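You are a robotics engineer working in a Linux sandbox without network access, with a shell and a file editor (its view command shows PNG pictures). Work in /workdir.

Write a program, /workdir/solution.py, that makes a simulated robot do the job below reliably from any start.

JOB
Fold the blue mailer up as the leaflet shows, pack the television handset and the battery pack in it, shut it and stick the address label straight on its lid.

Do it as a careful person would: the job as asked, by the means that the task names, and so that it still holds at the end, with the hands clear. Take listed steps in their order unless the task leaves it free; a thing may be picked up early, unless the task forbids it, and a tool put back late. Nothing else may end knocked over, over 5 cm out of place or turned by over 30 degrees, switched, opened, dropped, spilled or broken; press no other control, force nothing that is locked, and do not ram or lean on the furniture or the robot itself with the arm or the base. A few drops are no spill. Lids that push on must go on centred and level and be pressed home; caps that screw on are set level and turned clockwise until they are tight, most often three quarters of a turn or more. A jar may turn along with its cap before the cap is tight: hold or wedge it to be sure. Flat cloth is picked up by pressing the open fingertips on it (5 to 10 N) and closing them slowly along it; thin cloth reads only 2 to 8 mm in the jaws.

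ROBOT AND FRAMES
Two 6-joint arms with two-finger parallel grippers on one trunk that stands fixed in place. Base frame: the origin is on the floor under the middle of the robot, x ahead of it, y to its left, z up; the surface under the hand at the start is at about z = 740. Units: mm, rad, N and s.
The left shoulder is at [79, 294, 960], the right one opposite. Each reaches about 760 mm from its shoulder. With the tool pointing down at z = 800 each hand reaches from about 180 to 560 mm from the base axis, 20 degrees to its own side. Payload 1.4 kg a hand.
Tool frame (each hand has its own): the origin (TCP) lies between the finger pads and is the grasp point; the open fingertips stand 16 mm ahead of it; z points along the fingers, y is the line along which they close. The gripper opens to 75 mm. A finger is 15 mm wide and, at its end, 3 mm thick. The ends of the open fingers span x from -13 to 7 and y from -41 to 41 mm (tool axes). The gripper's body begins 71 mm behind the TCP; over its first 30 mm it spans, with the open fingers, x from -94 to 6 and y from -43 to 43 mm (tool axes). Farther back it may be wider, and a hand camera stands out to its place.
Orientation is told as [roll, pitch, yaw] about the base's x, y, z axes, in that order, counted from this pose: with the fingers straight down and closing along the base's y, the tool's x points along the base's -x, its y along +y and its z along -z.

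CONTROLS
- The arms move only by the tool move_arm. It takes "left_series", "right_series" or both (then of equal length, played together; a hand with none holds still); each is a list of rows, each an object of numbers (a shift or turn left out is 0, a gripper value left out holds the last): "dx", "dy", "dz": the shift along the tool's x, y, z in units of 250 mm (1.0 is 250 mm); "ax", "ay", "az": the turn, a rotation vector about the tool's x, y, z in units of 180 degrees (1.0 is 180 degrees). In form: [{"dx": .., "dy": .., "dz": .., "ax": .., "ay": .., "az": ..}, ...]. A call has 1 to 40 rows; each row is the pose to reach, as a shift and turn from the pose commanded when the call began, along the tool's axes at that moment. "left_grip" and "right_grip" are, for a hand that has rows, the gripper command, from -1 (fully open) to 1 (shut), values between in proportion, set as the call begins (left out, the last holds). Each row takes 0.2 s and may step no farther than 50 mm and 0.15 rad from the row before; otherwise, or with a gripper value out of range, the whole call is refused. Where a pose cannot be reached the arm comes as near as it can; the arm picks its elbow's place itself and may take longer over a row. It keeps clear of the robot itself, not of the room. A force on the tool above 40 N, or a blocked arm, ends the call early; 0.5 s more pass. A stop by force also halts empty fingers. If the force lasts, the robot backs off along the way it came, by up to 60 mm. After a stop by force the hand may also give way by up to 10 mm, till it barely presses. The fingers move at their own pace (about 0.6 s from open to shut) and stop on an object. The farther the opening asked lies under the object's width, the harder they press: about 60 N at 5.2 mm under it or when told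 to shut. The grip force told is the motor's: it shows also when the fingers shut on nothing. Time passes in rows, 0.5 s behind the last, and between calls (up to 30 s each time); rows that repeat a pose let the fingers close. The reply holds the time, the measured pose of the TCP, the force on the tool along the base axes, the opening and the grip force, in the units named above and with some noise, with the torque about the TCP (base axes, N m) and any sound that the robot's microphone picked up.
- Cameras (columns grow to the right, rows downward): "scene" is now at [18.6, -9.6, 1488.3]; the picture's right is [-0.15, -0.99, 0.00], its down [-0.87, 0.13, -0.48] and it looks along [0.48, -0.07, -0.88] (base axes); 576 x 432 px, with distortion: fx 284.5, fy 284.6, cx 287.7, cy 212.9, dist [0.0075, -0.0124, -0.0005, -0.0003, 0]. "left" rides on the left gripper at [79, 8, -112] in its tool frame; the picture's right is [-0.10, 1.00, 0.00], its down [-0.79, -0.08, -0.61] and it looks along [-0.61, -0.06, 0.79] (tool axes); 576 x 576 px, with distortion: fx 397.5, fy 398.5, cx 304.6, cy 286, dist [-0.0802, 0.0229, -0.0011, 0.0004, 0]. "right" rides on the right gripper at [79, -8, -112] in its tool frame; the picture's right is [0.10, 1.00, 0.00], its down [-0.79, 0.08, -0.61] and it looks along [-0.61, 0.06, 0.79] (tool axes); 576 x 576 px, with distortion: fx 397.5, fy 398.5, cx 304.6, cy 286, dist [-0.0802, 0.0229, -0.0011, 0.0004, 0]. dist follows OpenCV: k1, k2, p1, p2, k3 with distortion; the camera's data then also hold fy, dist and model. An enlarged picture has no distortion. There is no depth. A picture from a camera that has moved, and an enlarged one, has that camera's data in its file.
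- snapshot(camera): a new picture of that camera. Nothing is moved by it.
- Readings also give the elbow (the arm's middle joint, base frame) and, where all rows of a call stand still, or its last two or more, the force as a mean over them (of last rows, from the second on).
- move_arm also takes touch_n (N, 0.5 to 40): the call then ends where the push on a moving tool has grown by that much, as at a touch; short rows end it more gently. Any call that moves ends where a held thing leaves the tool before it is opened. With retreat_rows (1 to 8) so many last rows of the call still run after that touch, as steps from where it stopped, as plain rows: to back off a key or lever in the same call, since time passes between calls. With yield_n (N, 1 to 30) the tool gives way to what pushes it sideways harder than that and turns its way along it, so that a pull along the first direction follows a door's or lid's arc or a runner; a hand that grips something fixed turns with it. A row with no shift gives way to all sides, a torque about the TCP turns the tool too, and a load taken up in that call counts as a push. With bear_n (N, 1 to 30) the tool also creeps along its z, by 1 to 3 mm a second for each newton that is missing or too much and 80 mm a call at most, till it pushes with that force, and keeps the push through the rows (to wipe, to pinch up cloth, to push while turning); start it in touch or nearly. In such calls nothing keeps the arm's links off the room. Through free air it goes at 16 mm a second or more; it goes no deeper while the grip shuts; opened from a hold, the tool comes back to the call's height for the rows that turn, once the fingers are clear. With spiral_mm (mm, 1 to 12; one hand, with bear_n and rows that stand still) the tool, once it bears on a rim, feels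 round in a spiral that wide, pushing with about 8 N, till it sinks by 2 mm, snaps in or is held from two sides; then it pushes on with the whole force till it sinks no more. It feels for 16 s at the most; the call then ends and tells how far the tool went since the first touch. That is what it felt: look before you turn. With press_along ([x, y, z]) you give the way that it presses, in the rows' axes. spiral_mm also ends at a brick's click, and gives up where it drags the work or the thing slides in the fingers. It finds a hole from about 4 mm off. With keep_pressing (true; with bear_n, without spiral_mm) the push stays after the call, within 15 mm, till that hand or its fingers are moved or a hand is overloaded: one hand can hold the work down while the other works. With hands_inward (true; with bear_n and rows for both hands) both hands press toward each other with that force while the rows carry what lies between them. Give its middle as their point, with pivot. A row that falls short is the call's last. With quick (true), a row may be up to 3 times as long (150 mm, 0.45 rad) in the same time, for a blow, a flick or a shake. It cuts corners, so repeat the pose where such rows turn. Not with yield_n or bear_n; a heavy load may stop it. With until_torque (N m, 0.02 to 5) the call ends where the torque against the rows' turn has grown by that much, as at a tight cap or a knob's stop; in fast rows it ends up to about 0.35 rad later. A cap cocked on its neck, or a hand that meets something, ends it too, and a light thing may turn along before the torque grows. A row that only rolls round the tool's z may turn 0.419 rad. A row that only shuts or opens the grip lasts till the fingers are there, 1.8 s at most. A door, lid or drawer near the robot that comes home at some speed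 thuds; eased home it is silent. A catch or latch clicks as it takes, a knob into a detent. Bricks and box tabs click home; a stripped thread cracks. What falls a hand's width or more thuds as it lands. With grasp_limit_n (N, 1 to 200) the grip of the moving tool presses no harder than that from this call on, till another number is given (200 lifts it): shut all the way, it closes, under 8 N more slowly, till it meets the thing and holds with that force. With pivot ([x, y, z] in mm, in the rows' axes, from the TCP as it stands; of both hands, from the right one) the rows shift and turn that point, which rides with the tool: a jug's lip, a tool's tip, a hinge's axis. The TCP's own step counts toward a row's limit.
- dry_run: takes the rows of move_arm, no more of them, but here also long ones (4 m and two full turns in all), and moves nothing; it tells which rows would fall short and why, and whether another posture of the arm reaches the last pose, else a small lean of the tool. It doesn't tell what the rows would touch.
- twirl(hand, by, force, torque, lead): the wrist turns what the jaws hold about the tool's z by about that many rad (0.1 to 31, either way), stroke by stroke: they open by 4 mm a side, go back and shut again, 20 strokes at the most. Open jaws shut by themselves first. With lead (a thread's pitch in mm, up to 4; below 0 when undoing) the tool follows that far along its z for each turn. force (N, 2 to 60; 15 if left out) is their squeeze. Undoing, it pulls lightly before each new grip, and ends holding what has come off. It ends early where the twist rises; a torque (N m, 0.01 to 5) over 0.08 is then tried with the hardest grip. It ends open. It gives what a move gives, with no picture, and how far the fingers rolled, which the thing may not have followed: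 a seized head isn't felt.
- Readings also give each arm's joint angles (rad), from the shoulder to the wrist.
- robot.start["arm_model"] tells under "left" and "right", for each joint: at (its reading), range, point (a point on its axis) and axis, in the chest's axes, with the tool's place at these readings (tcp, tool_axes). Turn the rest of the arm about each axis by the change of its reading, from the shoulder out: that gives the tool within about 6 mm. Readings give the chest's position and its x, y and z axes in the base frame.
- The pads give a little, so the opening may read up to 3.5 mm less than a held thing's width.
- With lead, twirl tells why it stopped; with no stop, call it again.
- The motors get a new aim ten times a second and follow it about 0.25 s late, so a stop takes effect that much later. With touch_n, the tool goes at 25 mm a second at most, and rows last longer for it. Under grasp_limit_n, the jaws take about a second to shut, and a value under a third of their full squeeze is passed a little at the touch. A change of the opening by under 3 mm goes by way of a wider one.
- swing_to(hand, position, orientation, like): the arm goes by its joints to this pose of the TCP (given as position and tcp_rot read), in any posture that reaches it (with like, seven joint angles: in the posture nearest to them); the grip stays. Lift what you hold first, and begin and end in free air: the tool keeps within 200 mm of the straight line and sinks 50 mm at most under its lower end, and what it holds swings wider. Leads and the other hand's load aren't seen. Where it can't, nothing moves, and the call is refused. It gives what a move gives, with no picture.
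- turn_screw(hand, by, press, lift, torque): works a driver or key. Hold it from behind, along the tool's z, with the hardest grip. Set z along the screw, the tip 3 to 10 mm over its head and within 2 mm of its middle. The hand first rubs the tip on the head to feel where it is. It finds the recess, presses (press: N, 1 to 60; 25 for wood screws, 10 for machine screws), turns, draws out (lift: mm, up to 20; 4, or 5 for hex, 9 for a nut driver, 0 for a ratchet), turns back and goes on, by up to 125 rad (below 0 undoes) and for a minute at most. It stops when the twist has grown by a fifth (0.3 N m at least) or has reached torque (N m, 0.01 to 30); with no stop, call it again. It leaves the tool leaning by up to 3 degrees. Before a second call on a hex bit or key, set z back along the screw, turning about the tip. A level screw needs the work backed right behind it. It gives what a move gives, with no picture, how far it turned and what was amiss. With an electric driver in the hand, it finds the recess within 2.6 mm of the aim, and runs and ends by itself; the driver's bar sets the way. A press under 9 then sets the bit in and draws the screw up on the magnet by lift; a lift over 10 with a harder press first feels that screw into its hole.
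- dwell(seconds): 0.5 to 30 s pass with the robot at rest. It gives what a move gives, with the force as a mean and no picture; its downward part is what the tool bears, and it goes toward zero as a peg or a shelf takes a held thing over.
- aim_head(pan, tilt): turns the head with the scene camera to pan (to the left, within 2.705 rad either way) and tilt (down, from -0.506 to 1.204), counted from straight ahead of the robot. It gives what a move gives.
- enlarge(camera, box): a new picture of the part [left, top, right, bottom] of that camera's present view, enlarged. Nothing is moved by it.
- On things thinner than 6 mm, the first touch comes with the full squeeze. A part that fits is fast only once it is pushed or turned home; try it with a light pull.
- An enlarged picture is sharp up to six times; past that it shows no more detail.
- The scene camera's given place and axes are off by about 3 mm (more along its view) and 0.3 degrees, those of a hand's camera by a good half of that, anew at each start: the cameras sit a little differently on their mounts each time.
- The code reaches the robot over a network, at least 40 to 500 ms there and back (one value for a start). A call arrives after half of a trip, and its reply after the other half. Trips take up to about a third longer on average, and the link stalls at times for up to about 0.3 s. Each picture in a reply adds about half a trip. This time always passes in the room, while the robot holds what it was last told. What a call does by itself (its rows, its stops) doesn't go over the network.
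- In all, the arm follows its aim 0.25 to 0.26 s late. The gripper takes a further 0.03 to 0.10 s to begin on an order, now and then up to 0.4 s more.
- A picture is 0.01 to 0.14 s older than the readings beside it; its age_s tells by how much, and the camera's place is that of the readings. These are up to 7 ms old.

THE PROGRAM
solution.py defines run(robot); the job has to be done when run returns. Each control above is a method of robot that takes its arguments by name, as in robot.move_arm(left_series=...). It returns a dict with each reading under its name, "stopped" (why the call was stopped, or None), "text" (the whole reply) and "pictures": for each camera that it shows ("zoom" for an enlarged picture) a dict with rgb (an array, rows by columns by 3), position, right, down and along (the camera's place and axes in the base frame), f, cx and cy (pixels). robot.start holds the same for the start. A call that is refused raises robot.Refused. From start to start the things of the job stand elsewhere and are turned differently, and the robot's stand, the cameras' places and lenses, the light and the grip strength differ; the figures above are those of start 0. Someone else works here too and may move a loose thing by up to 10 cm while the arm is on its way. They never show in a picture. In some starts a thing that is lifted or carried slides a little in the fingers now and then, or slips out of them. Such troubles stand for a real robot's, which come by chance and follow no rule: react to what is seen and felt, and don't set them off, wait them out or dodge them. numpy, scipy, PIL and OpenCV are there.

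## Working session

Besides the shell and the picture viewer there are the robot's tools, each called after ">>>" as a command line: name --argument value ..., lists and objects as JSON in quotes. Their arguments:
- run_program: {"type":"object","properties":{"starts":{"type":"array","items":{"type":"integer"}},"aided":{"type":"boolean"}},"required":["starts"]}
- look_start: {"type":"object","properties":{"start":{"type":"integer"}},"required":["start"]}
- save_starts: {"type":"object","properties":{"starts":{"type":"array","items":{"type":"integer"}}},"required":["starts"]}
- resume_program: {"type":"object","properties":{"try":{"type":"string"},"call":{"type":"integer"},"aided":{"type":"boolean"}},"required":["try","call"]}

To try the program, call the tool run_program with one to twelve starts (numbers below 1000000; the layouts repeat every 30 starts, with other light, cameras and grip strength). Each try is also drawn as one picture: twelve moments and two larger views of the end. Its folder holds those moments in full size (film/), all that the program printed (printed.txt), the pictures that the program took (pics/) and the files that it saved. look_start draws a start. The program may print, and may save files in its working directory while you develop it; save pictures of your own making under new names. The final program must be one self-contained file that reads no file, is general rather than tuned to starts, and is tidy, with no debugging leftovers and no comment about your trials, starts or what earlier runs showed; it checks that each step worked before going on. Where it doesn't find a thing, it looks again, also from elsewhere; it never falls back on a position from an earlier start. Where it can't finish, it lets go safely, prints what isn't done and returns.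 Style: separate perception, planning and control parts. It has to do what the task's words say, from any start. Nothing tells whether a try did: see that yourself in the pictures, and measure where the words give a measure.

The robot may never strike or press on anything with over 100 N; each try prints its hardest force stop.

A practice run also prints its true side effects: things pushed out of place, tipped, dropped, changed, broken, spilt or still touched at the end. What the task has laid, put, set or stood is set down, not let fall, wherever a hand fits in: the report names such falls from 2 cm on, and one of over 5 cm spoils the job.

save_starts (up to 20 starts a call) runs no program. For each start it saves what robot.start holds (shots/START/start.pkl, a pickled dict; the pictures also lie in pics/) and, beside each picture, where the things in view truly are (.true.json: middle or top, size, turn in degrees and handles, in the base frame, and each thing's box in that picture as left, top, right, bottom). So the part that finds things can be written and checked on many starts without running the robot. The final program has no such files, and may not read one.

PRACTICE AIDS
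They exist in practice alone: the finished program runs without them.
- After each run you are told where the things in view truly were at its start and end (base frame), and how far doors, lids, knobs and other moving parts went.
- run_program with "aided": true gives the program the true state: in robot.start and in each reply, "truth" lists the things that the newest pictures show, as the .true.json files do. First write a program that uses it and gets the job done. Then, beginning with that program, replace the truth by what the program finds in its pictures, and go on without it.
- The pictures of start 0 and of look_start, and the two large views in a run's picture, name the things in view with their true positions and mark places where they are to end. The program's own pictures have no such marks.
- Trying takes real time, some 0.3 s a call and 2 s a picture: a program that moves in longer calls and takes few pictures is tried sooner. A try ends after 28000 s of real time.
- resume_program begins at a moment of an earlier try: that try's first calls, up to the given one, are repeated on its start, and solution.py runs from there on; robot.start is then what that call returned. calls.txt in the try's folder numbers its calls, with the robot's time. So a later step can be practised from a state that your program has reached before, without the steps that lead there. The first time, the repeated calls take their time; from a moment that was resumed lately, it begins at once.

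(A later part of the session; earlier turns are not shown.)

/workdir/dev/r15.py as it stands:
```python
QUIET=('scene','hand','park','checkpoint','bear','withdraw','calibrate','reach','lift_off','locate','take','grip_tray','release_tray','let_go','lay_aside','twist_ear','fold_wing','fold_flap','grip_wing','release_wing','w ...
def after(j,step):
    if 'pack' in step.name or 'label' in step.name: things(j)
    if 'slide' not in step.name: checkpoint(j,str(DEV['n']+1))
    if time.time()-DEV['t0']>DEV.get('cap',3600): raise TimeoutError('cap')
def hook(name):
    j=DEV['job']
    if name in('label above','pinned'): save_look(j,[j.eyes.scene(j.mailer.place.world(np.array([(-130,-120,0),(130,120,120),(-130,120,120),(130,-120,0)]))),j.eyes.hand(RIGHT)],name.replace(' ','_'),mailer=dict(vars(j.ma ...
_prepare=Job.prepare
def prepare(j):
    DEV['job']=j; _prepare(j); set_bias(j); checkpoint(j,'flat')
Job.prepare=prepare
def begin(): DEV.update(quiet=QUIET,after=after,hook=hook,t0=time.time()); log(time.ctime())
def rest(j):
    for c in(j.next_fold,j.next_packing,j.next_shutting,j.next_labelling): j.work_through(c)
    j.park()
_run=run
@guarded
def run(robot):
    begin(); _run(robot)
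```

```bash
cd /workdir; tail -qn1 runs/084_*/log.txt; grep -h "^##\|mended" runs/084_start2/log.txt | cut -c1-150; grep -c mended runs/084_*/log.txt
```

```text
real time 1561
real time 947
real time 1682
real time 1306
real time 2134
real time 1696
real time 1836
real time 908
real time 1338
real time 1630
## (307,65,-89) 1.00 Rw=24
## (307,65,-89) 1.00 B=45 L=1 Rw=24
## (397,72,-90) 0.99 B=40 T=-8
## (397,72,-90) 0.99 B=80 L=-32 T=-1 Rw=20 Rbe=-7 Lbe=-8
## (400,71,-90) 0.99 B=74 F=74
## (399,72,-90) 1.00 B=83 L=-33 Rw=22 Rbe=-10 Lbe=-12
## (399,72,-90) 1.00 T=2 Lbe=49
## (399,72,-90) 1.00 F=85 Lfe=92 Lbe=92
## (399,72,-90) 1.00 Rbe=50
## (398,72,-90) 1.00 Rfe=86 Rbe=92
## (399,72,-90) 1.00 Ro=53 Ri=56(t49)
## (399,72,-90) 1.00 Ro=52 Ri=113(t49) Rbe=86
## (399,72,-90) 0.99 Ro=88 Ri=183(t78) Rfe=94 Rbe=96
## (399,72,-90) 1.00 Ro=88 Ri=186!179(t80)
## (399,72,-90) 0.99 Lo=54 Ri=186!179(t80) Li=56(t48)
## (400,72,-90) 1.00 Lo=90 Ri=186!179(t80) Li=186!179(t80) Rfe=96!89 Lfe=89
## (402,71,-92) 1.00 Ri=186!179(t80) Li=186!179(t80) Rfe=96!89
## (402,71,-92) 1.00 Ri=186!179(t80) Li=186!179(t80) Rfe=96!89
## (400,70,-122) 1.00 Li=181(t81) Rfe=92 Rbe=100 Lbe=58!89
!!! mended Lbe
## (404,71,-122) 1.00 T=69
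## (400,52,-92) 1.00 Rfe=95 Lfe=101!90 Rbe=94
## (400,54,-91) 0.99 Rw=61 Lfe=101!90
## (401,69,-121) 1.00 Rfe=91 Lfe=88 Rbe=100
## (402,70,-122) 0.99 Rw=78!92
## (402,70,-123) 1.00 Rw=98 Rfe=98 Rbe=98!89
## (390,18,-93) 1.00 Ri=186!179(t80) Li=188!179(t79) Rbe=93 Lbe=100!89
## (395,-27,-87) 1.00 Ro=97!90 Rw=102 Rfe=99!90 Lfe=95 Lbe=95
## (396,-31,-87) 1.00 Ro=100!90 Lw=60 Rfe=101!90
## (398,-52,-58) 1.00 Ro=100!90 Li=169 Rfe=92 Lfe=83 Lbe=83
## (399,-54,-57) 1.00 Ro=96!90 Lw=92
## (390,8,-91) 1.00 Ro=88 Ri=186!179(t79) Li=186!179(t79) Rw=97 Lw=96 Rfe=95 Lfe=82!89 Rbe=95 Lbe=98!89
## (390,8,-91) 0.99 B=91 L=49 T=62 Ri=186!179(t84) Li=186!179(t79) Rfe=86 Lfe=83!89 Rbe=90 Lbe=102
## (390,7,-91) 1.00 B=91 L=90 T=111 Ri=186!179(t84) Li=186!179(t84) Rw=84!96 Lw=80!91 Rbe=94 Lbe=99!90
## (391,-31,-65) 1.00 T=84 Ri=188!179(t84) Li=186!179(t84) Lw=96 Rfe=96!89 Lfe=101!89 Lbe=100!90
## (396,-25,-61) 1.00 Ri=186!179(t84) Li=186!179(t84) Rfe=103!89 Lfe=100!89 Lbe=100!90
## (396,-26,-61) 1.00 Ri=187!179(t84) Li=186!179(t84) Rfe=103!89 Lfe=100!89 Lbe=100!90
## (396,-26,-61) 1.00 Ri=187!179(t84) Li=186!179(t84) Rfe=103!89 Lfe=100!89 Lbe=100!90
## (398,-30,-61) 1.00 Ri=187!179(t84) Li=186!179(t84) Rfe=104!89 Lfe=100!89 Lbe=100!90
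## (398,-30,-61) 1.00 Ri=187!179(t84) Li=186!179(t84) Rfe=104!89 Lfe=100!89 Lbe=100!90
## (398,-30,-61) 1.00 Ri=187!179(t84) Li=186!179(t84) Rfe=104!89 Lfe=100!89 Lbe=100!90
## (398,-30,-61) 1.00 Ri=187!179(t84) Li=186!179(t84) Rfe=104!89 Lfe=100!89 Lbe=100!90
runs/084_start0/log.txt:0
runs/084_start1/log.txt:0
runs/084_start11/log.txt:0
runs/084_start17/log.txt:0
runs/084_start2/log.txt:1
runs/084_start3/log.txt:0
runs/084_start4/log.txt:0
runs/084_start5/log.txt:0
runs/084_start6/log.txt:0
runs/084_start8/log.txt:0
```

```bash
cd /workdir; sed -n '/--- stick the label/,$p' runs/084_start2/log.txt | cut -c1-210 | head -75
```

```text
--- stick the label on (call 513)
   found address label  (array([ 482.2, -356.2,  210.8]), array([-0.8,  1.1, -0.3]))
   NEAR {'arms': (4, 0, '5[-96,16,-75]>5[-96,16,-75]')}
[518] slide<turn_box t=1124 |r[109  43  59] P[  0.4   4.3 -11. ] g0 |l[-28 -37  63] P[ 2.9 -2.6 -9.8] g0 box(383,-28,-66,t0)
[519] slide<turn_box t=1125
[520] slide<turn_box t=1126 |r[107  42  59] P[ -1.5   4.9 -10. ] g0 |l[-29 -37  63] P[ 1.3 -2.2 -8.8] g0
[521] slide<turn_box t=1128 |r[105  42  59] P[ -2.4   5.5 -10.2] g0 box(384,-28,-66,t0)
[522] slide<turn_box t=1129 |l[-31 -36  63] P[ 0.2 -2.1 -8. ] g0
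## (391,-31,-65) 1.00 T=84 Ri=188!179(t84) Li=186!179(t84) Lw=96 Rfe=96!89 Lfe=101!89 Lbe=100!90
   label None
    television handset [-3. 17. 12.] -177 0
    battery pack [ -2. -26.  20.] -178 25
=== checkpoint 528 at call 528
--- stick the label on (call 528)
   found address label  (array([ 482.2, -356.2,  210.8]), array([-0.8,  1.1, -0.3]))
   NEAR {'arms': (7, 4, '2[18,6,-155]>5[-114,85,-103]')}
[533] slide<turn_box t=1150 |r[75  1 59] P[ -1.6   5.5 -10.3] g0 box(384,-28,-65,t0)
   NEAR {'arms': (2, 2, '2[18,6,-155]>5[-114,85,-103]')}
[534] slide<turn_box t=1151 |r[72 16 59] P[ -1.8   5.7 -10.2] g0 |l[-81   0  63] P[ -0.6  -2.  -10.8] g0 box(389,-22,-61,t0)
## (396,-25,-61) 1.00 Ri=186!179(t84) Li=186!179(t84) Rfe=103!89 Lfe=100!89 Lbe=100!90
   label None
    television handset [-3. 17. 12.] -178 0
    battery pack [ -2. -25.  20.] -179 25
=== checkpoint 540 at call 540
--- stick the label on (call 540)
   found address label  (array([ 482.2, -356. ,  211.5]), array([-0.8,  1.4,  0.4]))
[543] stick_label<work_through t=1166 |r[ 334 -151  154] P[-0.3  2.8 -1.7] g75
   found address label near (array([ 486.2, -358. ,  211. ]), array([ 3.2, -0.6, -0.1]))
[550] lay_label<stick_label t=1180 |r[ 19  -6 117] P[ 2.3 -6.9  6.6] g0 |l[-89  47 121] P[ 0.7  0.1 -0.7] g0
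[553] lay_label<stick_label t=1183 |r[ 21 -23  75] P[ 0.7 -1.9  1.7] g0
[554] lay_label<stick_label t=1185 |l[22 17 83] P[ 0.1  0.1 -0.4] g0
[558] insist<lay_label t=1190 |r[ 21 -23  74] P[ 0.9 -3.5  3. ] g14 box(388,-23,-61,t0)
[559] insist<lay_label t=1192 |r[ 22 -58 103] P[-0.1  0.6 -0.9] g14 |l[24 19 67] P[ 0.6 -0.  -8.1] g0
## (396,-26,-61) 1.00 Ri=187!179(t84) Li=186!179(t84) Rfe=103!89 Lfe=100!89 Lbe=100!90
   label Place(x=17.999984741210938, y=2.0000076293945312, yaw=-0.0)
    television handset [-3. 18. 12.] -178 0
    battery pack [ -2. -25.  20.] -179 25
    address label [19.  3. 62.] 0 3
=== checkpoint 565 at call 565
--- rub the label down (call 565)
   NEAR {'arms': (1, 19, '5[-114,85,-103]>4[-118,0,-165]')}
[566] reach<rub_label t=1206 |r[43  1 76] P[-4.4  2.   3. ] g0 |l[-83   4  71] P[ 6.2 -0.  -7.5] g0
      > right hand out of reach, approached as far as the arm can: row 20 (row 20: the arm would meet the other arm; short by 12.0 mm and 0.0 rad)
!!! setback the robot refused: it found no way there; nothing moved
   NEAR {'arms': (-3, 1, '5[-54,-4,-30]>5[-96,16,-75]')}
[567] insist<recover t=1207 |r[49 -2 74] P[-1.1  0.8  0.9] g14 |l[-81   2  69] P[-2.1 -1.3  4.8] g0
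   NEAR {'arms': (2, 2, '5[-96,16,-75]>5[-96,16,-75]')}
[568] insist<recover t=1209 |r[ 65  -4 114] P[-5.4 -0.1  2.6] g14 |l[-59   5  86] P[-4.7 -0.9  0.9] g0
   NEAR {'arms': (8, 3, '5[-96,16,-75]>5[-96,16,-75]')}
[569] insist<recover t=1210 |r[ 63  -7 113] P[-5.1  0.7  3.2] g14 |l[-57   9  87] P[ 0.5 -0.1 -4. ] g14
   NEAR {'arms': (7, 0, '5[-96,16,-75]>5[-96,16,-75]')}
[570] insist<recover t=1212 |r[ 43  -2 119] P[-0.9  0.6  0.8] g14 |l[-91   5 118] P[-5.5 -0.9  5.5] g14
[572] settle<withdraw t=1217
[573] settle<withdraw t=1218 |l[-222   75  123] P[-0.1  0.4  0.5] g0
## (396,-26,-61) 1.00 Ri=187!179(t84) Li=186!179(t84) Rfe=103!89 Lfe=100!89 Lbe=100!90
   label Place(x=17.621856689453125, y=2.004852294921875, yaw=-0.7345209717750549)
    television handset [-3. 18. 12.] -178 0
    battery pack [ -2. -25.  20.] -179 25
    address label [19.  3. 62.] 0 3
=== checkpoint 577 at call 577
--- rub the label down (call 577)
   NEAR {'arms': (1, 21, '5[-114,85,-103]>4[-118,0,-165]')}
   NEAR {'arms': (-8, 1, '4[-118,0,-165]>5[-44,-3,-216]')}
[579] bear<rub_label t=1228
      > right hand out of reach, approached as far as the arm can: row 1 (row 1: the arm would meet the other arm; short by 9.0 mm and 0.035 rad) Lfe=91
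!!! setback a hand could not follow its way
   NEAR {'arms': (0, 0, '5[-114,85,-103]>4[-118,0,-165]')}
[580] insist<recover t=1229 |r[43  3 71] P[-0.8  0.3  1.1] g14 |l[-82   4  68] P[ 0.8 -0.7  0.1] g0 box(390,-25,-61,t0)
   NEAR {'arms': (5, 1, '5[-96,16,-75]>5[-96,16,-75]')}
[581] insist<recover t=1230 |r[ 64  -2 106] P[-6.4 -1.   6.1] g14 |l[-58   4  80] P[-5.9 -0.3  2.4] g0
      > right hand out of reach, approached as far as the arm can: row 4 (row 4: the arm would meet the other arm; short by 5.0 mm and 0.0 rad) box(391,-27,-61,t0) Lfe=89
[582] insist<recover t=1232 |r[ 64  -8 108] P[-6.   0.5  4. ] g14 |l[-54   5  83] P[ 0.1  0.2 -2.2] g14
   NEAR {'arms': (-1, 4, '5[-54,-4,-30]>5[-96,16,-75]')}
[583] insist<recover t=1233 |r[ 32   5 120] P[ 0.6 -0.1  0.5] g14 |l[-81  -2 128] P[-7.6 -0.1  8.2] g14
[585] settle<withdraw t=1239
```

```bash
cd /workdir; wc -l src/*.py dev/aided.py dev/dev.py dev/r15.py; ls runs | tail -14
```

```text
   205 src/a_geometry.py
   263 src/b_perception.py
   147 src/b_things.py
   243 src/b_tray.py
   463 src/c_planning.py
   259 src/d_control.py
   176 src/e_job.py
   251 src/f_walls.py
   200 src/g_pack.py
    67 src/h_label.py
   198 src/i_run.py
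    54 dev/aided.py
   113 dev/dev.py
    20 dev/r15.py
  2659 total
083_start18
083_start2
083_start4
083_start7
084_start0
084_start1
084_start11
084_start17
084_start2
084_start3
084_start4
084_start5
084_start6
084_start8
```

```bash
cd /workdir; cat src/i_run.py; cat src/e_job.py
```

```text
    # ---- choosing the next step from what is seen ----

    def lies_at(self, goal, within=14.0, turned=5.0):
        place = self.mailer.place
        return place.distance(goal) < within and abs(wrap(place.yaw - goal.yaw)) < turned

    def falls_short(self, crease, least, step):
        """Whether a crease needs a step; with each attempt a little less will do."""
        return self.mailer.angles[crease] < least - 3 * self.attempts[step.name]

    def next_fold(self):
        """The next step toward the open tray; None once that stands."""
        angles = self.mailer.angles
        if angles["back"] < 35:
            if not self.lies_at(FLAT_PLACE):
                return Step("slide the blank near", partial(self.shift_to, FLAT_PLACE))
            if angles["wing", RIGHT] < 17:
                return Step("raise a wing", self.open_wing, {("wing", RIGHT): 28})
            return Step("raise the lid", self.raise_lid, {"back": 45, "lid": 0, ("wing", RIGHT): 28})
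        if self.locked or max(angles["outer", side] for side in SIDES) > 20:
            return self.next_side_wall()
        if not self.lies_at(WORK_PLACE, 12 + 2 * self.attempts["slide the blank"]):
            return Step("slide the blank", partial(self.shift_to, WORK_PLACE))
        back = Step("fold the back wall", self.fold_back_wall, {"back": 82, "lid": -33, ("wing", RIGHT): 22}
                    | {("back ear", side): -12 for side in SIDES})
        front = Step("fold the front wall", self.fold_front_wall, {"front": 82})
        for wall, step in (("back", back), ("front", front)):
            untouched = max(angles[wall + " ear", side] for side in SIDES) < 25
            if untouched and self.falls_short(wall, 77, step):
                return step
        for side in (LEFT, RIGHT):
            name = HAND_NAME[side]
            nudge = Step(f"free the {name} back ear", partial(self.nudge_back_ear, side), {("back ear", side): 38})
            if self.falls_short(("back ear", side), 24, nudge):
                return nudge
            walls = [wall for wall in ("front", "back") if angles[wall + " ear", side] < 72]
            if walls:
                return Step(f"fold the {name} ears", partial(self.fold_ears, side, walls),
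                            {(wall + " ear", side): 89 for wall in walls})
        return self.next_side_wall()

    def next_side_wall(self):
        for side in (side for side in SIDES if side not in self.locked):
            name, outer, top, inner = HAND_NAME[side], ("outer", side), ("top", side), ("inner", side)
            angles, rolled = self.mailer.angles, {outer: 90, top: 90, inner: 90}
            press = Step(f"press the {name} wall home", partial(self.press_side_wall, side), rolled)
            stands = angles[outer] > 80 and angles[top] + angles[inner] > 160
            if self.body.clicks >= TABS or stands and self.attempts[press.name] > 2:
                self.locked.add(side)
                self.body.clicks = 0
                continue
            if self.locked and not self.lies_at(WORK_PLACE, 14 + 3 * self.attempts["slide the tray"], 6):
                return Step("slide the tray", partial(self.bring_tray, WORK_PLACE))
            if stands:
                return press
            if angles[outer] > 33 and angles[top] + angles[inner] > 38:
                return Step(f"lock the {name} wall", partial(self.lock_side_wall, side), rolled)
            return Step(f"raise the {name} wall", partial(self.raise_side_wall, side), {outer: 52, top: 33, inner: 33})
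        return None

    def next_packing(self):
        for thing in (HANDSET, BATTERY):
            if thing not in self.packed:
                if self.holder or not self.lies_at(WORK_PLACE, 22, 7):
                    return Step("slide the tray", partial(self.bring_tray, WORK_PLACE))
                return Step(f"pack the {thing.name}", partial(self.fetch, thing))
        return None

    def fetch(self, thing):
        place = self.locate(thing)
        if self.choose_grasp(place, PACKING[thing][0], (PACKING[thing][1],)) is None:
            self.stow(thing, place)
            place = self.locate(thing)
        self.pack(thing, place)
        self.packed.add(thing)

    def next_shutting(self):
        """The next step toward the shut lid; None once it is shut."""
        angles = self.mailer.angles
        slope = angles["back"] + angles["lid"]
        if slope > 174:
            return None
        if slope < 100:
            jobs = [("flap", 52, RIGHT, LID_PLACES, Step("fold the tuck flap", self.fold_flap, {"flap": 63}))]
            for side in SIDES:
                wing, name = ("wing", side), HAND_NAME[side]
                jobs += [(wing, 45, side, WING_PLACES,
                          Step(f"turn the {name} wing", partial(self.fold_wing, side), {wing: 58})),
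                         (wing, 85, side, LID_PLACES,
                          Step(f"crease the {name} wing", partial(self.flatten_wing, side), {wing: 92}))]
            for crease, least, side, places, step in jobs:
                if not self.falls_short(crease, least, step):
                    continue
                if self.holder == -side and self.lies_at(places[side], 20, 7):
                    return step
                return Step("slide the tray to " + step.name, partial(self.bring_tray, places[side], -side))
        if self.holder or not self.lies_at(SHUT_PLACE, 20, 6):
            return Step("slide the tray", partial(self.bring_tray, SHUT_PLACE))
        if slope < 122:
            return Step("crease the lid", self.crease_lid, {"back": 90, "lid": 48})
        return Step("tuck the lid in", self.tuck_flap, {"back": 91, "lid": 90, "flap": 88})

    def next_labelling(self):
        if self.label is None:
            return Step("stick the label on", self.stick_label)
        return None if self.rubbed else Step("rub the label down", self.rub_label)

    def take_stock(self, picture):
        """Note what is in the open tray, or where the label is on the shut lid."""
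        place, angles = self.mailer.place, self.mailer.angles
        slope = angles["back"] + angles["lid"]
        if len(self.locked) == len(SIDES) and slope < 100:
            log("   inside", [round(share_inside(picture, place, t), 2) for t in PACKING])  # DEV
        if slope > 165:
            self.label = label_on_lid(picture, place, LABEL_SPOT[2] + 2)
            log("   label", self.label)  # DEV

    def work_through(self, choose):
        """Do the steps that are chosen, looking after each, until none is left."""
        self.attempts.clear()
        while step := choose():
            self.attempts[step.name] += 1
            if self.attempts[step.name] > MOST_ATTEMPTS:
                raise Setback(f"the attempts to {step.name} failed")
            log(f"--- {step.name} (call {DEV['n']})")  # DEV
            try:
                step.act()
            except Setback as setback:
                print(f"Trying to {step.name}: {setback}.")
                log("!!! setback", setback)  # DEV
                self.recover()
            self.take_stock(self.persist(partial(self.look, step.expected)))
            DEV.get("after", lambda *_: 0)(self, step)  # DEV

    def recover(self):
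        """Put down what is carried, let go of the card and draw both hands back."""
        self.holder = None
        if self.carried and self.hands[LEFT].gap > 30:
            with suppress(Setback):
                self.lay_aside(self.hands[LEFT].point() + 10 * UP)
        self.carried = None
        for side, hand in self.hands.items():
            with suppress(Setback):
                unloaded = Way(hand.point(), hand.pose()[1], rows=3)
                self.body.insist({side: [unloaded]}, {side: min(hand.gap + 14, OPEN)}, grasp_limit_n=200)
                if hand.point()[2] < TABLE + 120:
                    back = hand.way.moved(-45 * hand.way.axes @ UP)
                    self.body.insist({side: [back, self.overhead(side, back, 130)]}, step=20)

    def persist(self, act):
        """Try something until it works."""
        for attempts_left in reversed(range(MOST_ATTEMPTS)):
            try:
                return act()
            except Setback as setback:
                log("!!! setback", setback)  # DEV
                self.recover()
                if not attempts_left:
                    raise
                print(f"Trying again: {setback}.")

    def survey(self, stations):
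        self.find_blank()
        self.calibrate(stations(self.mailer.place))

    def clear_table(self):
        for thing in (HANDSET, BATTERY):
            self.locate(thing)
        for thing in (HANDSET, BATTERY):
            if in_the_way(thing, self.things[thing]):
                self.stow(thing, self.things[thing])

    def prepare(self):
        """Calibrate the hands, clear the table and bring the blank to where it is folded."""
        self.body.call("aim_head", pan=0.0, tilt=1.07)
        self.persist(partial(self.survey, first_stations))
        self.persist(self.clear_table)
        self.persist(partial(self.square_up, FLAT_PLACE))
        self.persist(partial(self.survey, working_stations))


def run(robot):
    job = Job(robot)
    stages = {"fold the tray": job.next_fold, "pack it": job.next_packing,
              "shut it": job.next_shutting, "label it": job.next_labelling}
    undone = list(stages)
    try:
        job.prepare()
        for name, choose in stages.items():
            job.work_through(choose)
            undone.remove(name)
        print(f"Done; the label is {abs(job.label.yaw):.0f} degrees off straight.")
    except Setback as setback:
        print(f"Giving up, as {setback}. Not done: {', '.join(undone)}.")
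        job.recover()
    with suppress(Setback):
        job.park()


# ======================================================================================
# The job
# ======================================================================================

MOST_ATTEMPTS = 5
Step = namedtuple("Step", "name act expected", defaults=[{}])


class Job:
    def __init__(self, robot):
        self.body = Body(robot)
        self.hands = self.body.hands
        self.go = self.body.go
        self.eyes = Eyes(self.body)
        self.mailer = None
        self.holder = None          # the hand that grips the tray's wall
        self.carried = None         # the thing in the left hand, and its grasp
        self.things = {}            # where the loose things were last seen
        self.packed = set()
        self.label = None           # where the label is on the lid
        self.rubbed = False
        self.attempts = Counter()
        self.locked = set()         # the side walls whose tabs have clicked

    # ---- moves that all steps share ----

    @staticmethod
    def parking(side):
        return Way(vec(250, -330 * side, 985), TOOL_DOWN)

    def park(self, sides=SIDES, gaps=None):
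        self.go({side: [self.parking(side)] for side in sides}, gaps, step=45, free=True)

    def withdraw(self):
        """Take the free hands to where their cameras see the whole mailer; tell which they are."""
        sides = [side for side in SIDES if side != self.holder]
        self.go({side: [watching(self.mailer.place, side)] for side in sides}, dict.fromkeys(sides, 0),
                step=45, free=True)
        return sides

    def overhead(self, side, way, height=110.0):
        """A way above another one, drawn in toward the shoulder to stay within reach."""
        rise = max(TABLE + height - way.point[2], 0)
        inward = unit((self.parking(side).point - way.point) * (1, 1, 0))
        return way.moved(UP * rise + inward * max(rise - 60, 0) * 0.6)

    def reach(self, ways, gaps=None):
        """Bring hands from above to ways that lie in free air."""
        tracks = {side: [self.overhead(side, way), self.overhead(side, way, 75), way]
                  for side, way in ways.items()}
        self.go(tracks, gaps, step=45, free=True)

    def bear(self, ways, force=None):
        """Set the fingers down softly from just above their ways and press."""
        self.go({side: [way.moved(UP * 3, rows=2), way.moved(force=-UP * 2, rows=4),
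                        way.moved(force=-UP * 4, rows=2), way.moved(force=-UP * force) if force else way]
                 for side, way in ways.items()})

    def lift_off(self, sides, height=50.0):
        """Take the load off the fingers where they stand, and raise them."""
        tracks = {}
        for side in sides:
            way = self.hands[side].way
            way = replace(way, point=self.hands[side].point(way.at))
            tracks[side] = [way.moved(force=UP * way.force[2] / 2), way.moved(UP * 4, rows=2),
                            way.moved(UP * height)]
        self.go(tracks)

    def crease(self, side):
        """Push harder if a fold has not gone all the way; hold it, easing off as the crease gives."""
        hand = self.hands[side]
        way = hand.way
        for _ in range(2):
            if (way.point - hand.point(way.at)) @ unit(way.force) > 4:
                hand.learn_lead()
                self.go({side: [way.moved(force=way.force, rows=4)]})
        self.go({side: [way.moved(force=0.9 * way.force, rows=30)]})
        self.body.wait(6)

    def pry(self, side, name, edge, axes, holder, top):
        """Raise a flat panel by friction on its edge, and keep the finger behind it."""
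        inward = self.mailer.place.axes @ np.cross(PANELS[name].axis, UP)
        ways = [replace(prying(self.mailer, name, edge, slope, axes), rows=2)
                for slope in (0, 0, *between(0, top, 6))]
        outside = ways[0].moved(-9 * inward - UP)
        holder = holder.moved(force=-16 * UP)
        self.reach({side: outside.moved(UP * 14), -side: holder.moved(UP * 14)},
                   dict.fromkeys(SIDES, 0))
        self.bear({-side: holder})
        for _ in range(4):
            self.bear({side: outside}, 4)
            self.go({side: [ways[0].moved(force=ways[0].force - 4 * UP, rows=9)],
                     -side: [resisting(holder, ways[0])]})
            DEV["chunk"] = DEV.get("pry chunk", 40)  # DEV
            self.go({side: ways, -side: [resisting(holder, way) for way in ways]})
            if self.hands[side].push() @ inward > 1.0:
                return
            self.go({side: [ways[-1].moved(-20 * inward), outside.moved(20 * UP)], -side: [holder]})
        raise Setback("an edge of the card keeps slipping off the finger")

    # ---- finding the blank and calibrating the hands ----

    def find_blank(self):
        """Find the flat blank with the hands out of the way."""
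        self.park(gaps=dict.fromkeys(SIDES, 0))
        coarse = match_blank(self.eyes.scene())
        if coarse is None:
            raise Setback("the flat blank is not in view")
        picture = self.eyes.scene(coarse.world(RIM_POINTS))
        place = fit_blank(picture, coarse)
        if place is None:
            raise Setback("the blank's outline does not fit")
        self.mailer = Mailer(place, dict.fromkeys(PANELS, 0.0))
        DEV["place"] = place  # DEV

    def calibrate(self, stations):
        pictures, place = [], self.mailer.place
        for ways in stations:
            self.go({side: [way] for side, way in ways.items()}, step=45, free=True)
            pictures += [(side, self.eyes.hand(side)) for side in ways]
        self.park()
        pictures.append((Calibration.SCENE, self.eyes.scene(place.world(RIM_POINTS))))
        after = fit_blank(pictures[-1][1], place)
        if after is None or after.distance(place) > 3 or abs(after.yaw - place.yaw) > 1:
            raise Setback("the blank was moved during the calibration")
        calibration = self.eyes.calibration
        counts = calibration.learn(after, pictures)
        self.mailer.place = Place(*calibration.places[-1])
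        if min(counts[side] for side in SIDES) < 2:
            raise Setback("a hand's camera did not see enough of the blank")

    # ---- finding the mailer as it is folded ----

    def look(self, expected):
        """Find the mailer's place and angles with the head and the free hands; give the head's picture."""
        guesses = [self.mailer.angles, {**self.mailer.angles, **expected}]
        for reach in (0, 60, 90):
            sides, before = self.withdraw(), self.mailer.place
            corners = np.vstack([Shape(before, angles).corners for angles in guesses])
            margins = (40 + 1.5 * reach) * np.array([(1, 1, 1), (1, -1, 1), (-1, 1, 0), (-1, -1, 0)])
            pictures = [self.eyes.scene(np.vstack(corners + margins[:, None]))] + list(map(self.eyes.hand, sides))
            hands = [(*hand.pose(), hand.gap) for hand in self.hands.values()]
            place, angles, agreement = MailerFit([Evidence(p, hands) for p in pictures], before, guesses).solve(reach)
            DEV.get("seen", lambda *_: 0)(self, pictures, expected, place, angles, agreement)  # DEV
            if agreement > 0.6:
                self.mailer = Mailer(place, angles)
            if agreement > 0.88 and place.distance(before) < 30:
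                break
        if agreement <= 0.6:
            raise Setback("the mailer is not in view")
        DEV.get("mend", lambda *_: 0)(self)  # DEV
        return pictures[0]

    # ---- finding the loose things ----

    def locate(self, thing):
        """Look for a thing with the head, then with the hand on its side out of the way and as the eye."""
        side = RIGHT if thing is LABEL else LEFT
        region = np.array([(x, -y * side, TABLE) for x in (200, 680) for y in (60, 600)])
        self.park([side])
        place = find_thing(self.eyes.scene(region), thing)
        for x, y in ((330, 150), (300, 400), (430, 260), (230, 280)):
            if place is None:
                station = viewing(vec(x, -y * side, TABLE + 190), vec(x + 130, -(y + 40) * side, TABLE))
                self.go({side: [station]}, {side: OPEN}, step=45, free=True)
                place = find_thing(self.eyes.scene(region), thing) or find_thing(self.eyes.hand(side), thing)
        if place is None:
            raise Setback(f"the {thing.name} is not in view")
        self.things[thing] = place
        return place

    def locate_closely(self, thing, near):
        """Look at a thing with the hand that hovers over it; None if that does not show it."""
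        return find_thing(self.eyes.hand(RIGHT if thing is LABEL else LEFT), thing, near)
```

```bash
cd /workdir; cat src/g_pack.py src/h_label.py
```

```text
    # ---- packing ----

    def choose_grasp(self, place, across, pitches):
        hand = self.hands[LEFT]
        return next((grasp for grasp in grasps(place, across, pitches)
                     if hand.slack(on_thing(place.origin, grasp)) > 6), None)

    def take(self, thing, place, across, pitches):
        """Go down to a thing, looking on the way, and grip it; tell its place and the grasp."""
        heights = [115, 42]
        for _ in range(6):
            grasp = self.choose_grasp(place, across, pitches)
            if grasp is None:
                raise Setback(f"the {thing.name} is out of reach")
            way = on_thing(place.origin, grasp)
            if not heights:
                break
            self.go({LEFT: [self.overhead(LEFT, way, heights[0])]}, {LEFT: OPEN}, step=45, free=True)
            seen = self.locate_closely(thing, place)
            if seen is None:
                raise Setback(f"the {thing.name} is no longer where it was")
            heights = heights[1:] if seen.distance(place) < 30 else [115, 42]
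            place = seen
        else:
            raise Setback(f"the {thing.name} does not lie still")
        self.go({LEFT: [way.moved(UP * 24), way.moved(rows=3)]}, {LEFT: min(grasp.width + 24, OPEN)})
        self.go({LEFT: [way.moved(rows=5)]}, {LEFT: 0}, grasp_limit_n=40)
        if abs(self.hands[LEFT].gap + 1.5 - grasp.width) > 4.5:
            self.let_go(OPEN)
            raise Setback(f"the fingers missed the {thing.name}")
        self.carried = thing, grasp
        return place, grasp

    def let_go(self, gap):
        way, self.carried = self.hands[LEFT].way, None
        self.go({LEFT: [way.moved(rows=3)]}, {LEFT: min(gap, OPEN)}, grasp_limit_n=200)
        self.go({LEFT: [way.moved(-85 * way.axes @ UP)]})

    def stow(self, thing, place):
        """Lay a thing aside, within easy reach and out of the mailer's way."""
        place, grasp = self.take(thing, place, WIDTHS[thing], (0, 14, -14, 28, -26, 42, 54))
        self.lay_aside(place.world(UP * 42))

    def lay_aside(self, start):
        thing, grasp = self.carried
        others = {other: place for other, place in self.things.items()
                  if other not in self.packed | {thing, LABEL}}
        spot = free_spot(thing, others,
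                         lambda point: self.hands[LEFT].slack(on_thing(point, grasp._replace(camera=180))) > 3)
        ways = carrying([start, vec(*spot, TABLE + 42)], grasp, 180)
        down = ways[-1].moved(-UP * 42)
        self.go({LEFT: ways + [down.moved(UP * 6), down.moved(force=-3 * UP, rows=3)]}, step=35)
        self.let_go(grasp.width + 14)
        self.things[thing] = Place(*spot, 180 + 90 * (grasp.width == thing.length))

    def pack(self, thing, place):
        """The handset goes along the back wall and the battery pack in front of it."""
        mailer = self.mailer
        across, pitch, camera, first, last, roll = PACKING[thing]
        place, grasp = self.take(thing, place, across, (pitch,))
        points = [place.world(UP * 25), mailer.place.world((-150, first, 78)),
                  mailer.place.world((0, first, 78))]
        if mailer.place.local(place.origin)[1] > 30:
            points.insert(1, mailer.place.world((-230, 0, 45)))
        ways = carrying(points, grasp, (mailer.place.yaw + camera) % 360)
        lean = turn(mailer.place.axes @ U, roll)
        above = replace(ways[-1], axes=lean @ ways[-1].axes)
        floor = UP * (CARD + thing.width / 2 * sin(roll) - 78)
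        ahead = mailer.place.axes @ V * (last - first)
        self.go({LEFT: ways + [above.moved(rows=3)]}, step=35)
        self.go({LEFT: [above.moved(floor + UP * 5), above.moved(floor + UP * 4 + ahead, rows=3),
                        above.moved(floor + ahead, -3 * UP, 3)]}, step=15)
        self.let_go(grasp.width + 9)

    # ---- the lid ----

    def grip_tray(self, side):
        mailer = self.mailer
        self.reach({side: on_side_wall(mailer, side, 80)}, {side: 44})
        self.go({side: [on_side_wall(mailer, side)]}, step=15)
        self.go({side: [on_side_wall(mailer, side).moved(rows=5)]}, {side: 0}, grasp_limit_n=40)
        if not 4 < self.hands[side].gap < 12:
            raise Setback("the fingers missed the tray's wall")
        self.holder = side

    def slide_tray(self, goal):
        place, side = self.mailer.place, self.holder
        start = vec(place.x, place.y, place.yaw)
        change = vec(goal.x - place.x, goal.y - place.y, wrap(goal.yaw - place.yaw))
        self.go({side: [on_side_wall(Mailer(Place(*start + change * share), {}), side).moved(force=-2 * UP)
                        for share in (0, 0.25, 0.5, 0.75, 1)]}, step=20)
        self.mailer.place = goal
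        DEV["place"] = goal  # DEV

    def release_tray(self):
        side, self.holder = self.holder, None
        self.go({side: [self.hands[side].way.moved(rows=3)]}, {side: 26}, grasp_limit_n=200)
        self.lift_off([side], 55)

    def bring_tray(self, goal, holder=None):
        """Slide the tray to a place, by a given hand that goes on holding it or else by either."""
        def ease(side):
            return (side in self.locked, min(self.hands[side].slack(on_side_wall(Mailer(place, {}), side, 80))
                                             for place in (self.mailer.place, goal)))

        if holder is not None and self.holder != holder and (self.holder or ease(holder)[1] < 6):
            return self.bring_tray(SHUT_PLACE)
        if self.holder is None:
            self.grip_tray(holder or max(SIDES, key=ease))
        self.slide_tray(goal)
        if holder is None:
            self.release_tray()

    def fold_flap(self):
        mailer, rest = self.mailer, self.mailer.angles["flap"]
        grip = on_flap(mailer, rest, 0)
        self.go({RIGHT: [grip.moved(-70 * grip.axes @ UP)]}, {RIGHT: 36}, step=45, free=True)
        self.go({RIGHT: [grip]}, step=15)
        self.go({RIGHT: [grip.moved(rows=5)]}, {RIGHT: 0}, grasp_limit_n=25)
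        self.go({RIGHT: [on_flap(mailer, angle) for angle in between(rest, FLAP_FOLD)]})
        self.body.wait(10)
        self.go({RIGHT: [on_flap(mailer, 90, 0.7), on_flap(mailer, 66, 0)]})
        self.go({}, {RIGHT: 18}, grasp_limit_n=200)
        free = self.hands[RIGHT].way
        self.go({RIGHT: [free.moved(-70 * free.axes @ UP)]}, free=True)

    def fold_wing(self, side):
        """Take a wing in the fingers and turn it past upright."""
        mailer, rest = self.mailer, self.mailer.angles["wing", side]
        grip = on_raised_wing(mailer, side, max(rest, 28))
        astride = grip.moved((on_raised_wing(mailer, side, rest).point - grip.point) * 1.5)
        self.go({side: [astride.moved(-55 * grip.axes @ UP)]}, {side: 46}, step=45, free=True)
        self.go({side: [astride]}, step=15)
        self.go({side: [grip.moved(rows=5)]}, {side: 0}, grasp_limit_n=25)
        self.go({side: [on_raised_wing(mailer, side, angle) for angle in between(max(rest, 28), WING_FOLD)]})
        self.body.wait(4)
        self.go({side: [on_raised_wing(mailer, side, angle) for angle in between(WING_FOLD, 58)]})
        self.go({}, {side: 18}, grasp_limit_n=200)
        free = self.hands[side].way
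        self.go({side: [free.moved(-70 * free.axes @ UP)]}, free=True)

    def flatten_wing(self, side):
        """Push a wing over with one finger, and squeeze it onto the lid with both."""
        mailer, name, holder = self.mailer, ("wing", side), self.hands[-side].way
        lever, rest = 33, mailer.angles[name]
        ways = [astride_lid(mailer, side, -lever * cos(angle), lever * sin(angle), 54,
                            0.6 * crease_moment(name, angle, rest) / lever)
                for angle in (rest, *between(rest, 100))]
        before = ways[0].moved(mailer.place.axes @ U * side * 22)
        outside = before.moved(-55 * before.axes @ UP)
        self.go({side: [outside]}, {side: 54}, step=45, free=True)
        self.go({side: [before] + ways, -side: [holder] + [resisting(holder, way) for way in ways]}, step=15)
        ways = [astride_lid(mailer, side, ahead, 33, 38, push) for ahead, push in ((14, 2), (32, 1.3))]
        self.body.insist({side: ways, -side: [resisting(holder, way) for way in ways]}, {side: 38}, step=15)
        self.body.insist({side: [astride_lid(mailer, side, 28, 1, 0).moved(rows=12)], -side: [holder]},
                         {side: FLAT_GAP})
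        self.body.insist({side: [astride_lid(mailer, side, 10, 36, 50), before, outside]}, {side: 54})

    def hold_tray(self, side, v):
        holder = on_wall_top(self.mailer, side, v)
        self.reach({side: holder.moved(UP * 14)}, {side: 0})
        self.bear({side: holder})
        return holder

    def crease_lid(self):
        """Bring the lid down with its wings inside and its flap outside, so that it stays low."""
        mailer, spot = self.mailer, (-18, 188)
        slope = mailer.angles["back"] + mailer.angles["lid"]
        start = on_lid(mailer, slope, spot, 0, 30)
        self.go({LEFT: [start.moved(mailer.place.axes @ U * -80)]}, {LEFT: 0}, step=45, free=True)
        self.hold_tray(RIGHT, 2)
        self.go({LEFT: [start] + [on_lid(mailer, a, spot) for a in between(slope, 171)]}, step=15)
        DEV.get("hook", lambda *_: 0)("over")  # DEV
        self.body.wait(12)
        clear = on_lid(mailer, 118, spot, 0, 6)
        self.go({LEFT: [on_lid(mailer, 150, spot, 0.4), on_lid(mailer, 130, spot, 0), clear,
                        clear.moved(-70 * clear.axes @ UP)]}, step=20)
        self.lift_off([RIGHT], 15)

    def tuck_flap(self):
        """One hand guides the flap in behind the front wall, the other holds and then presses."""
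        mailer, rest = self.mailer, self.mailer.angles["flap"]
        first = astride_flap(mailer, 140, rest, 36, 0).moved(mailer.place.axes @ vec(0, 8, 18))
        self.go({RIGHT: [first.moved(mailer.place.axes @ vec(70, 0, 30)), first.moved(UP * 28)]},
                {RIGHT: TUCK_GAP}, step=45, free=True)
        holder = self.hold_tray(LEFT, -12)
        ways = [first] + [astride_flap(mailer, 140, angle, np.interp(angle, (60, 100), (36, 43)), 0.8, 0.5)
                          for angle in (rest, *between(rest, 110, 10))]
        self.go({RIGHT: ways, LEFT: [resisting(holder, way) for way in ways]}, step=8)
        DEV.get("hook", lambda *_: 0)("pushed")  # DEV
        self.go({RIGHT: [astride_flap(mailer, *way) for way in
                         ((147, 112, 42, 0.8, 1), (154, 110, 37, 0.7, 1.5), (160, 103, 28, 0.4, 2))]}, step=4)
        DEV.get("hook", lambda *_: 0)("tucked")  # DEV
        self.go({RIGHT: [astride_flap(mailer, *way) for way in ((166, 92, 18, 0, 3), (172, 85, 7, 0, 4))]}, step=4)
        self.lift_off([LEFT], 45)
        self.go({RIGHT: [astride_flap(mailer, 180, 80, 0, 0, 12).moved(force=-12 * UP, rows=8)]})
        DEV.get("hook", lambda *_: 0)("shut")  # DEV
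        self.body.wait(10)
        self.lift_off([RIGHT])

    # ---- the label ----

    def choose_label_grasp(self, label):
        """A grasp that the right hand reaches both at the feeder and at the box, and the box's place."""
        slack = self.hands[RIGHT].slack
        for grasp, place in label_grasps():
            ways = on_label(label, grasp)
            ways += [ways[-1].moved(70 * UP)]
            ways += [laying_label(Mailer(replace(place, yaw=place.yaw + off), {}), grasp, slope)
                     for off in (-7, 7) for slope in (46, 10)]
            if all(slack(way) > 6 for way in ways):
                return grasp, place
        raise Setback("the label is out of reach")

    def turn_box(self, goal):
        goal = replace(goal, yaw=self.mailer.place.yaw + wrap(goal.yaw - self.mailer.place.yaw))
        self.slide([self.mailer.place, goal], {side: vec(76 * side, 0, LABEL_SPOT[2]) for side in SIDES})
        self.mailer.place = goal

    def take_label(self, label, grasp):
        before, astride, lifting, shut = on_label(label, grasp)
        self.go({RIGHT: [before.moved(UP * 40), before]}, {RIGHT: 40}, step=45, free=True)
        self.go({RIGHT: [astride.moved(rows=3)]}, step=12)
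        self.go({RIGHT: [lifting.moved(rows=2)]}, {RIGHT: 22})
        self.go({RIGHT: [shut.moved(rows=5)]}, {RIGHT: 0}, grasp_limit_n=200)
        self.go({RIGHT: [shut.moved(label.axes @ vec(24, 0, 75))]}, step=7)

    def lay_label(self, grasp):
        """Set the label's far end on the lid, roll it down and pin it while the fingers leave."""
        mailer, back = self.mailer, self.mailer.place.axes @ -V
        above = laying_label(mailer, grasp, 46)
        pin = mailer.way(LABEL_SPOT + 18 * V, tool(-U, 45, unit(U - 0.3 * V)))
        self.go({RIGHT: [above.moved(UP * 45), above.moved(UP * 12)],
                 LEFT: [pin.moved(mailer.place.axes @ vec(-110, 30, 60))]}, {LEFT: 0}, free=True)
        DEV.get("hook", lambda *_: 0)("label above")  # DEV
        self.go({RIGHT: [above] + [laying_label(mailer, grasp, slope) for slope in between(46, 11, 8)]}, step=5)
        self.go({LEFT: [pin.moved(UP * 22)]}, free=True)
        self.bear({LEFT: pin}, 7)
        DEV.get("hook", lambda *_: 0)("pinned")  # DEV
        way = self.hands[RIGHT].way
        self.body.insist({RIGHT: [way.moved(rows=3)]}, {RIGHT: 14})
        self.body.insist({RIGHT: [way.moved(back * 26), way.moved(back * 36 + UP * 25)]}, step=6)
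        self.lift_off(SIDES, 35)

    def rub_label(self):
        """Hold the box and stroke the label down, lane by lane from its middle."""
        mailer, middle = self.mailer, vec(self.label.x, self.label.y, LABEL_SPOT[2])
        holder = mailer.way((-66, 0, LABEL_SPOT[2]), tool(-U, 40, U))
        ways = [mailer.way(middle + vec(u, v, 0), tool(U, 0), -5 * UP) for u, v in (
            (0, 10), (0, -37), (21, -37), (21, 37), (0, 37), (0, 10), (0, 37), (-21, 37), (-21, -37))]
        self.reach({LEFT: holder.moved(UP * 16), RIGHT: ways[0].moved(UP * 16)}, dict.fromkeys(SIDES, 0))
        self.bear({LEFT: holder, RIGHT: ways[0]}, 7)
        self.go({RIGHT: ways}, step=12)
        self.lift_off(SIDES)
        self.rubbed = True

    def stick_label(self):
        """Fetch the label and lay it on the lid, once the box stands where the hand can do that."""
        label = self.locate(LABEL)
        grasp, place = self.choose_label_grasp(label)
        if not self.lies_at(place, 25, 7):
            return self.turn_box(place)
        self.go({RIGHT: [on_label(label, grasp)[0].moved(UP * 50)]}, {RIGHT: OPEN}, step=45, free=True)
        label = self.locate_closely(LABEL, label) or label
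        self.take_label(label, grasp)
        self.lay_label(grasp)
```

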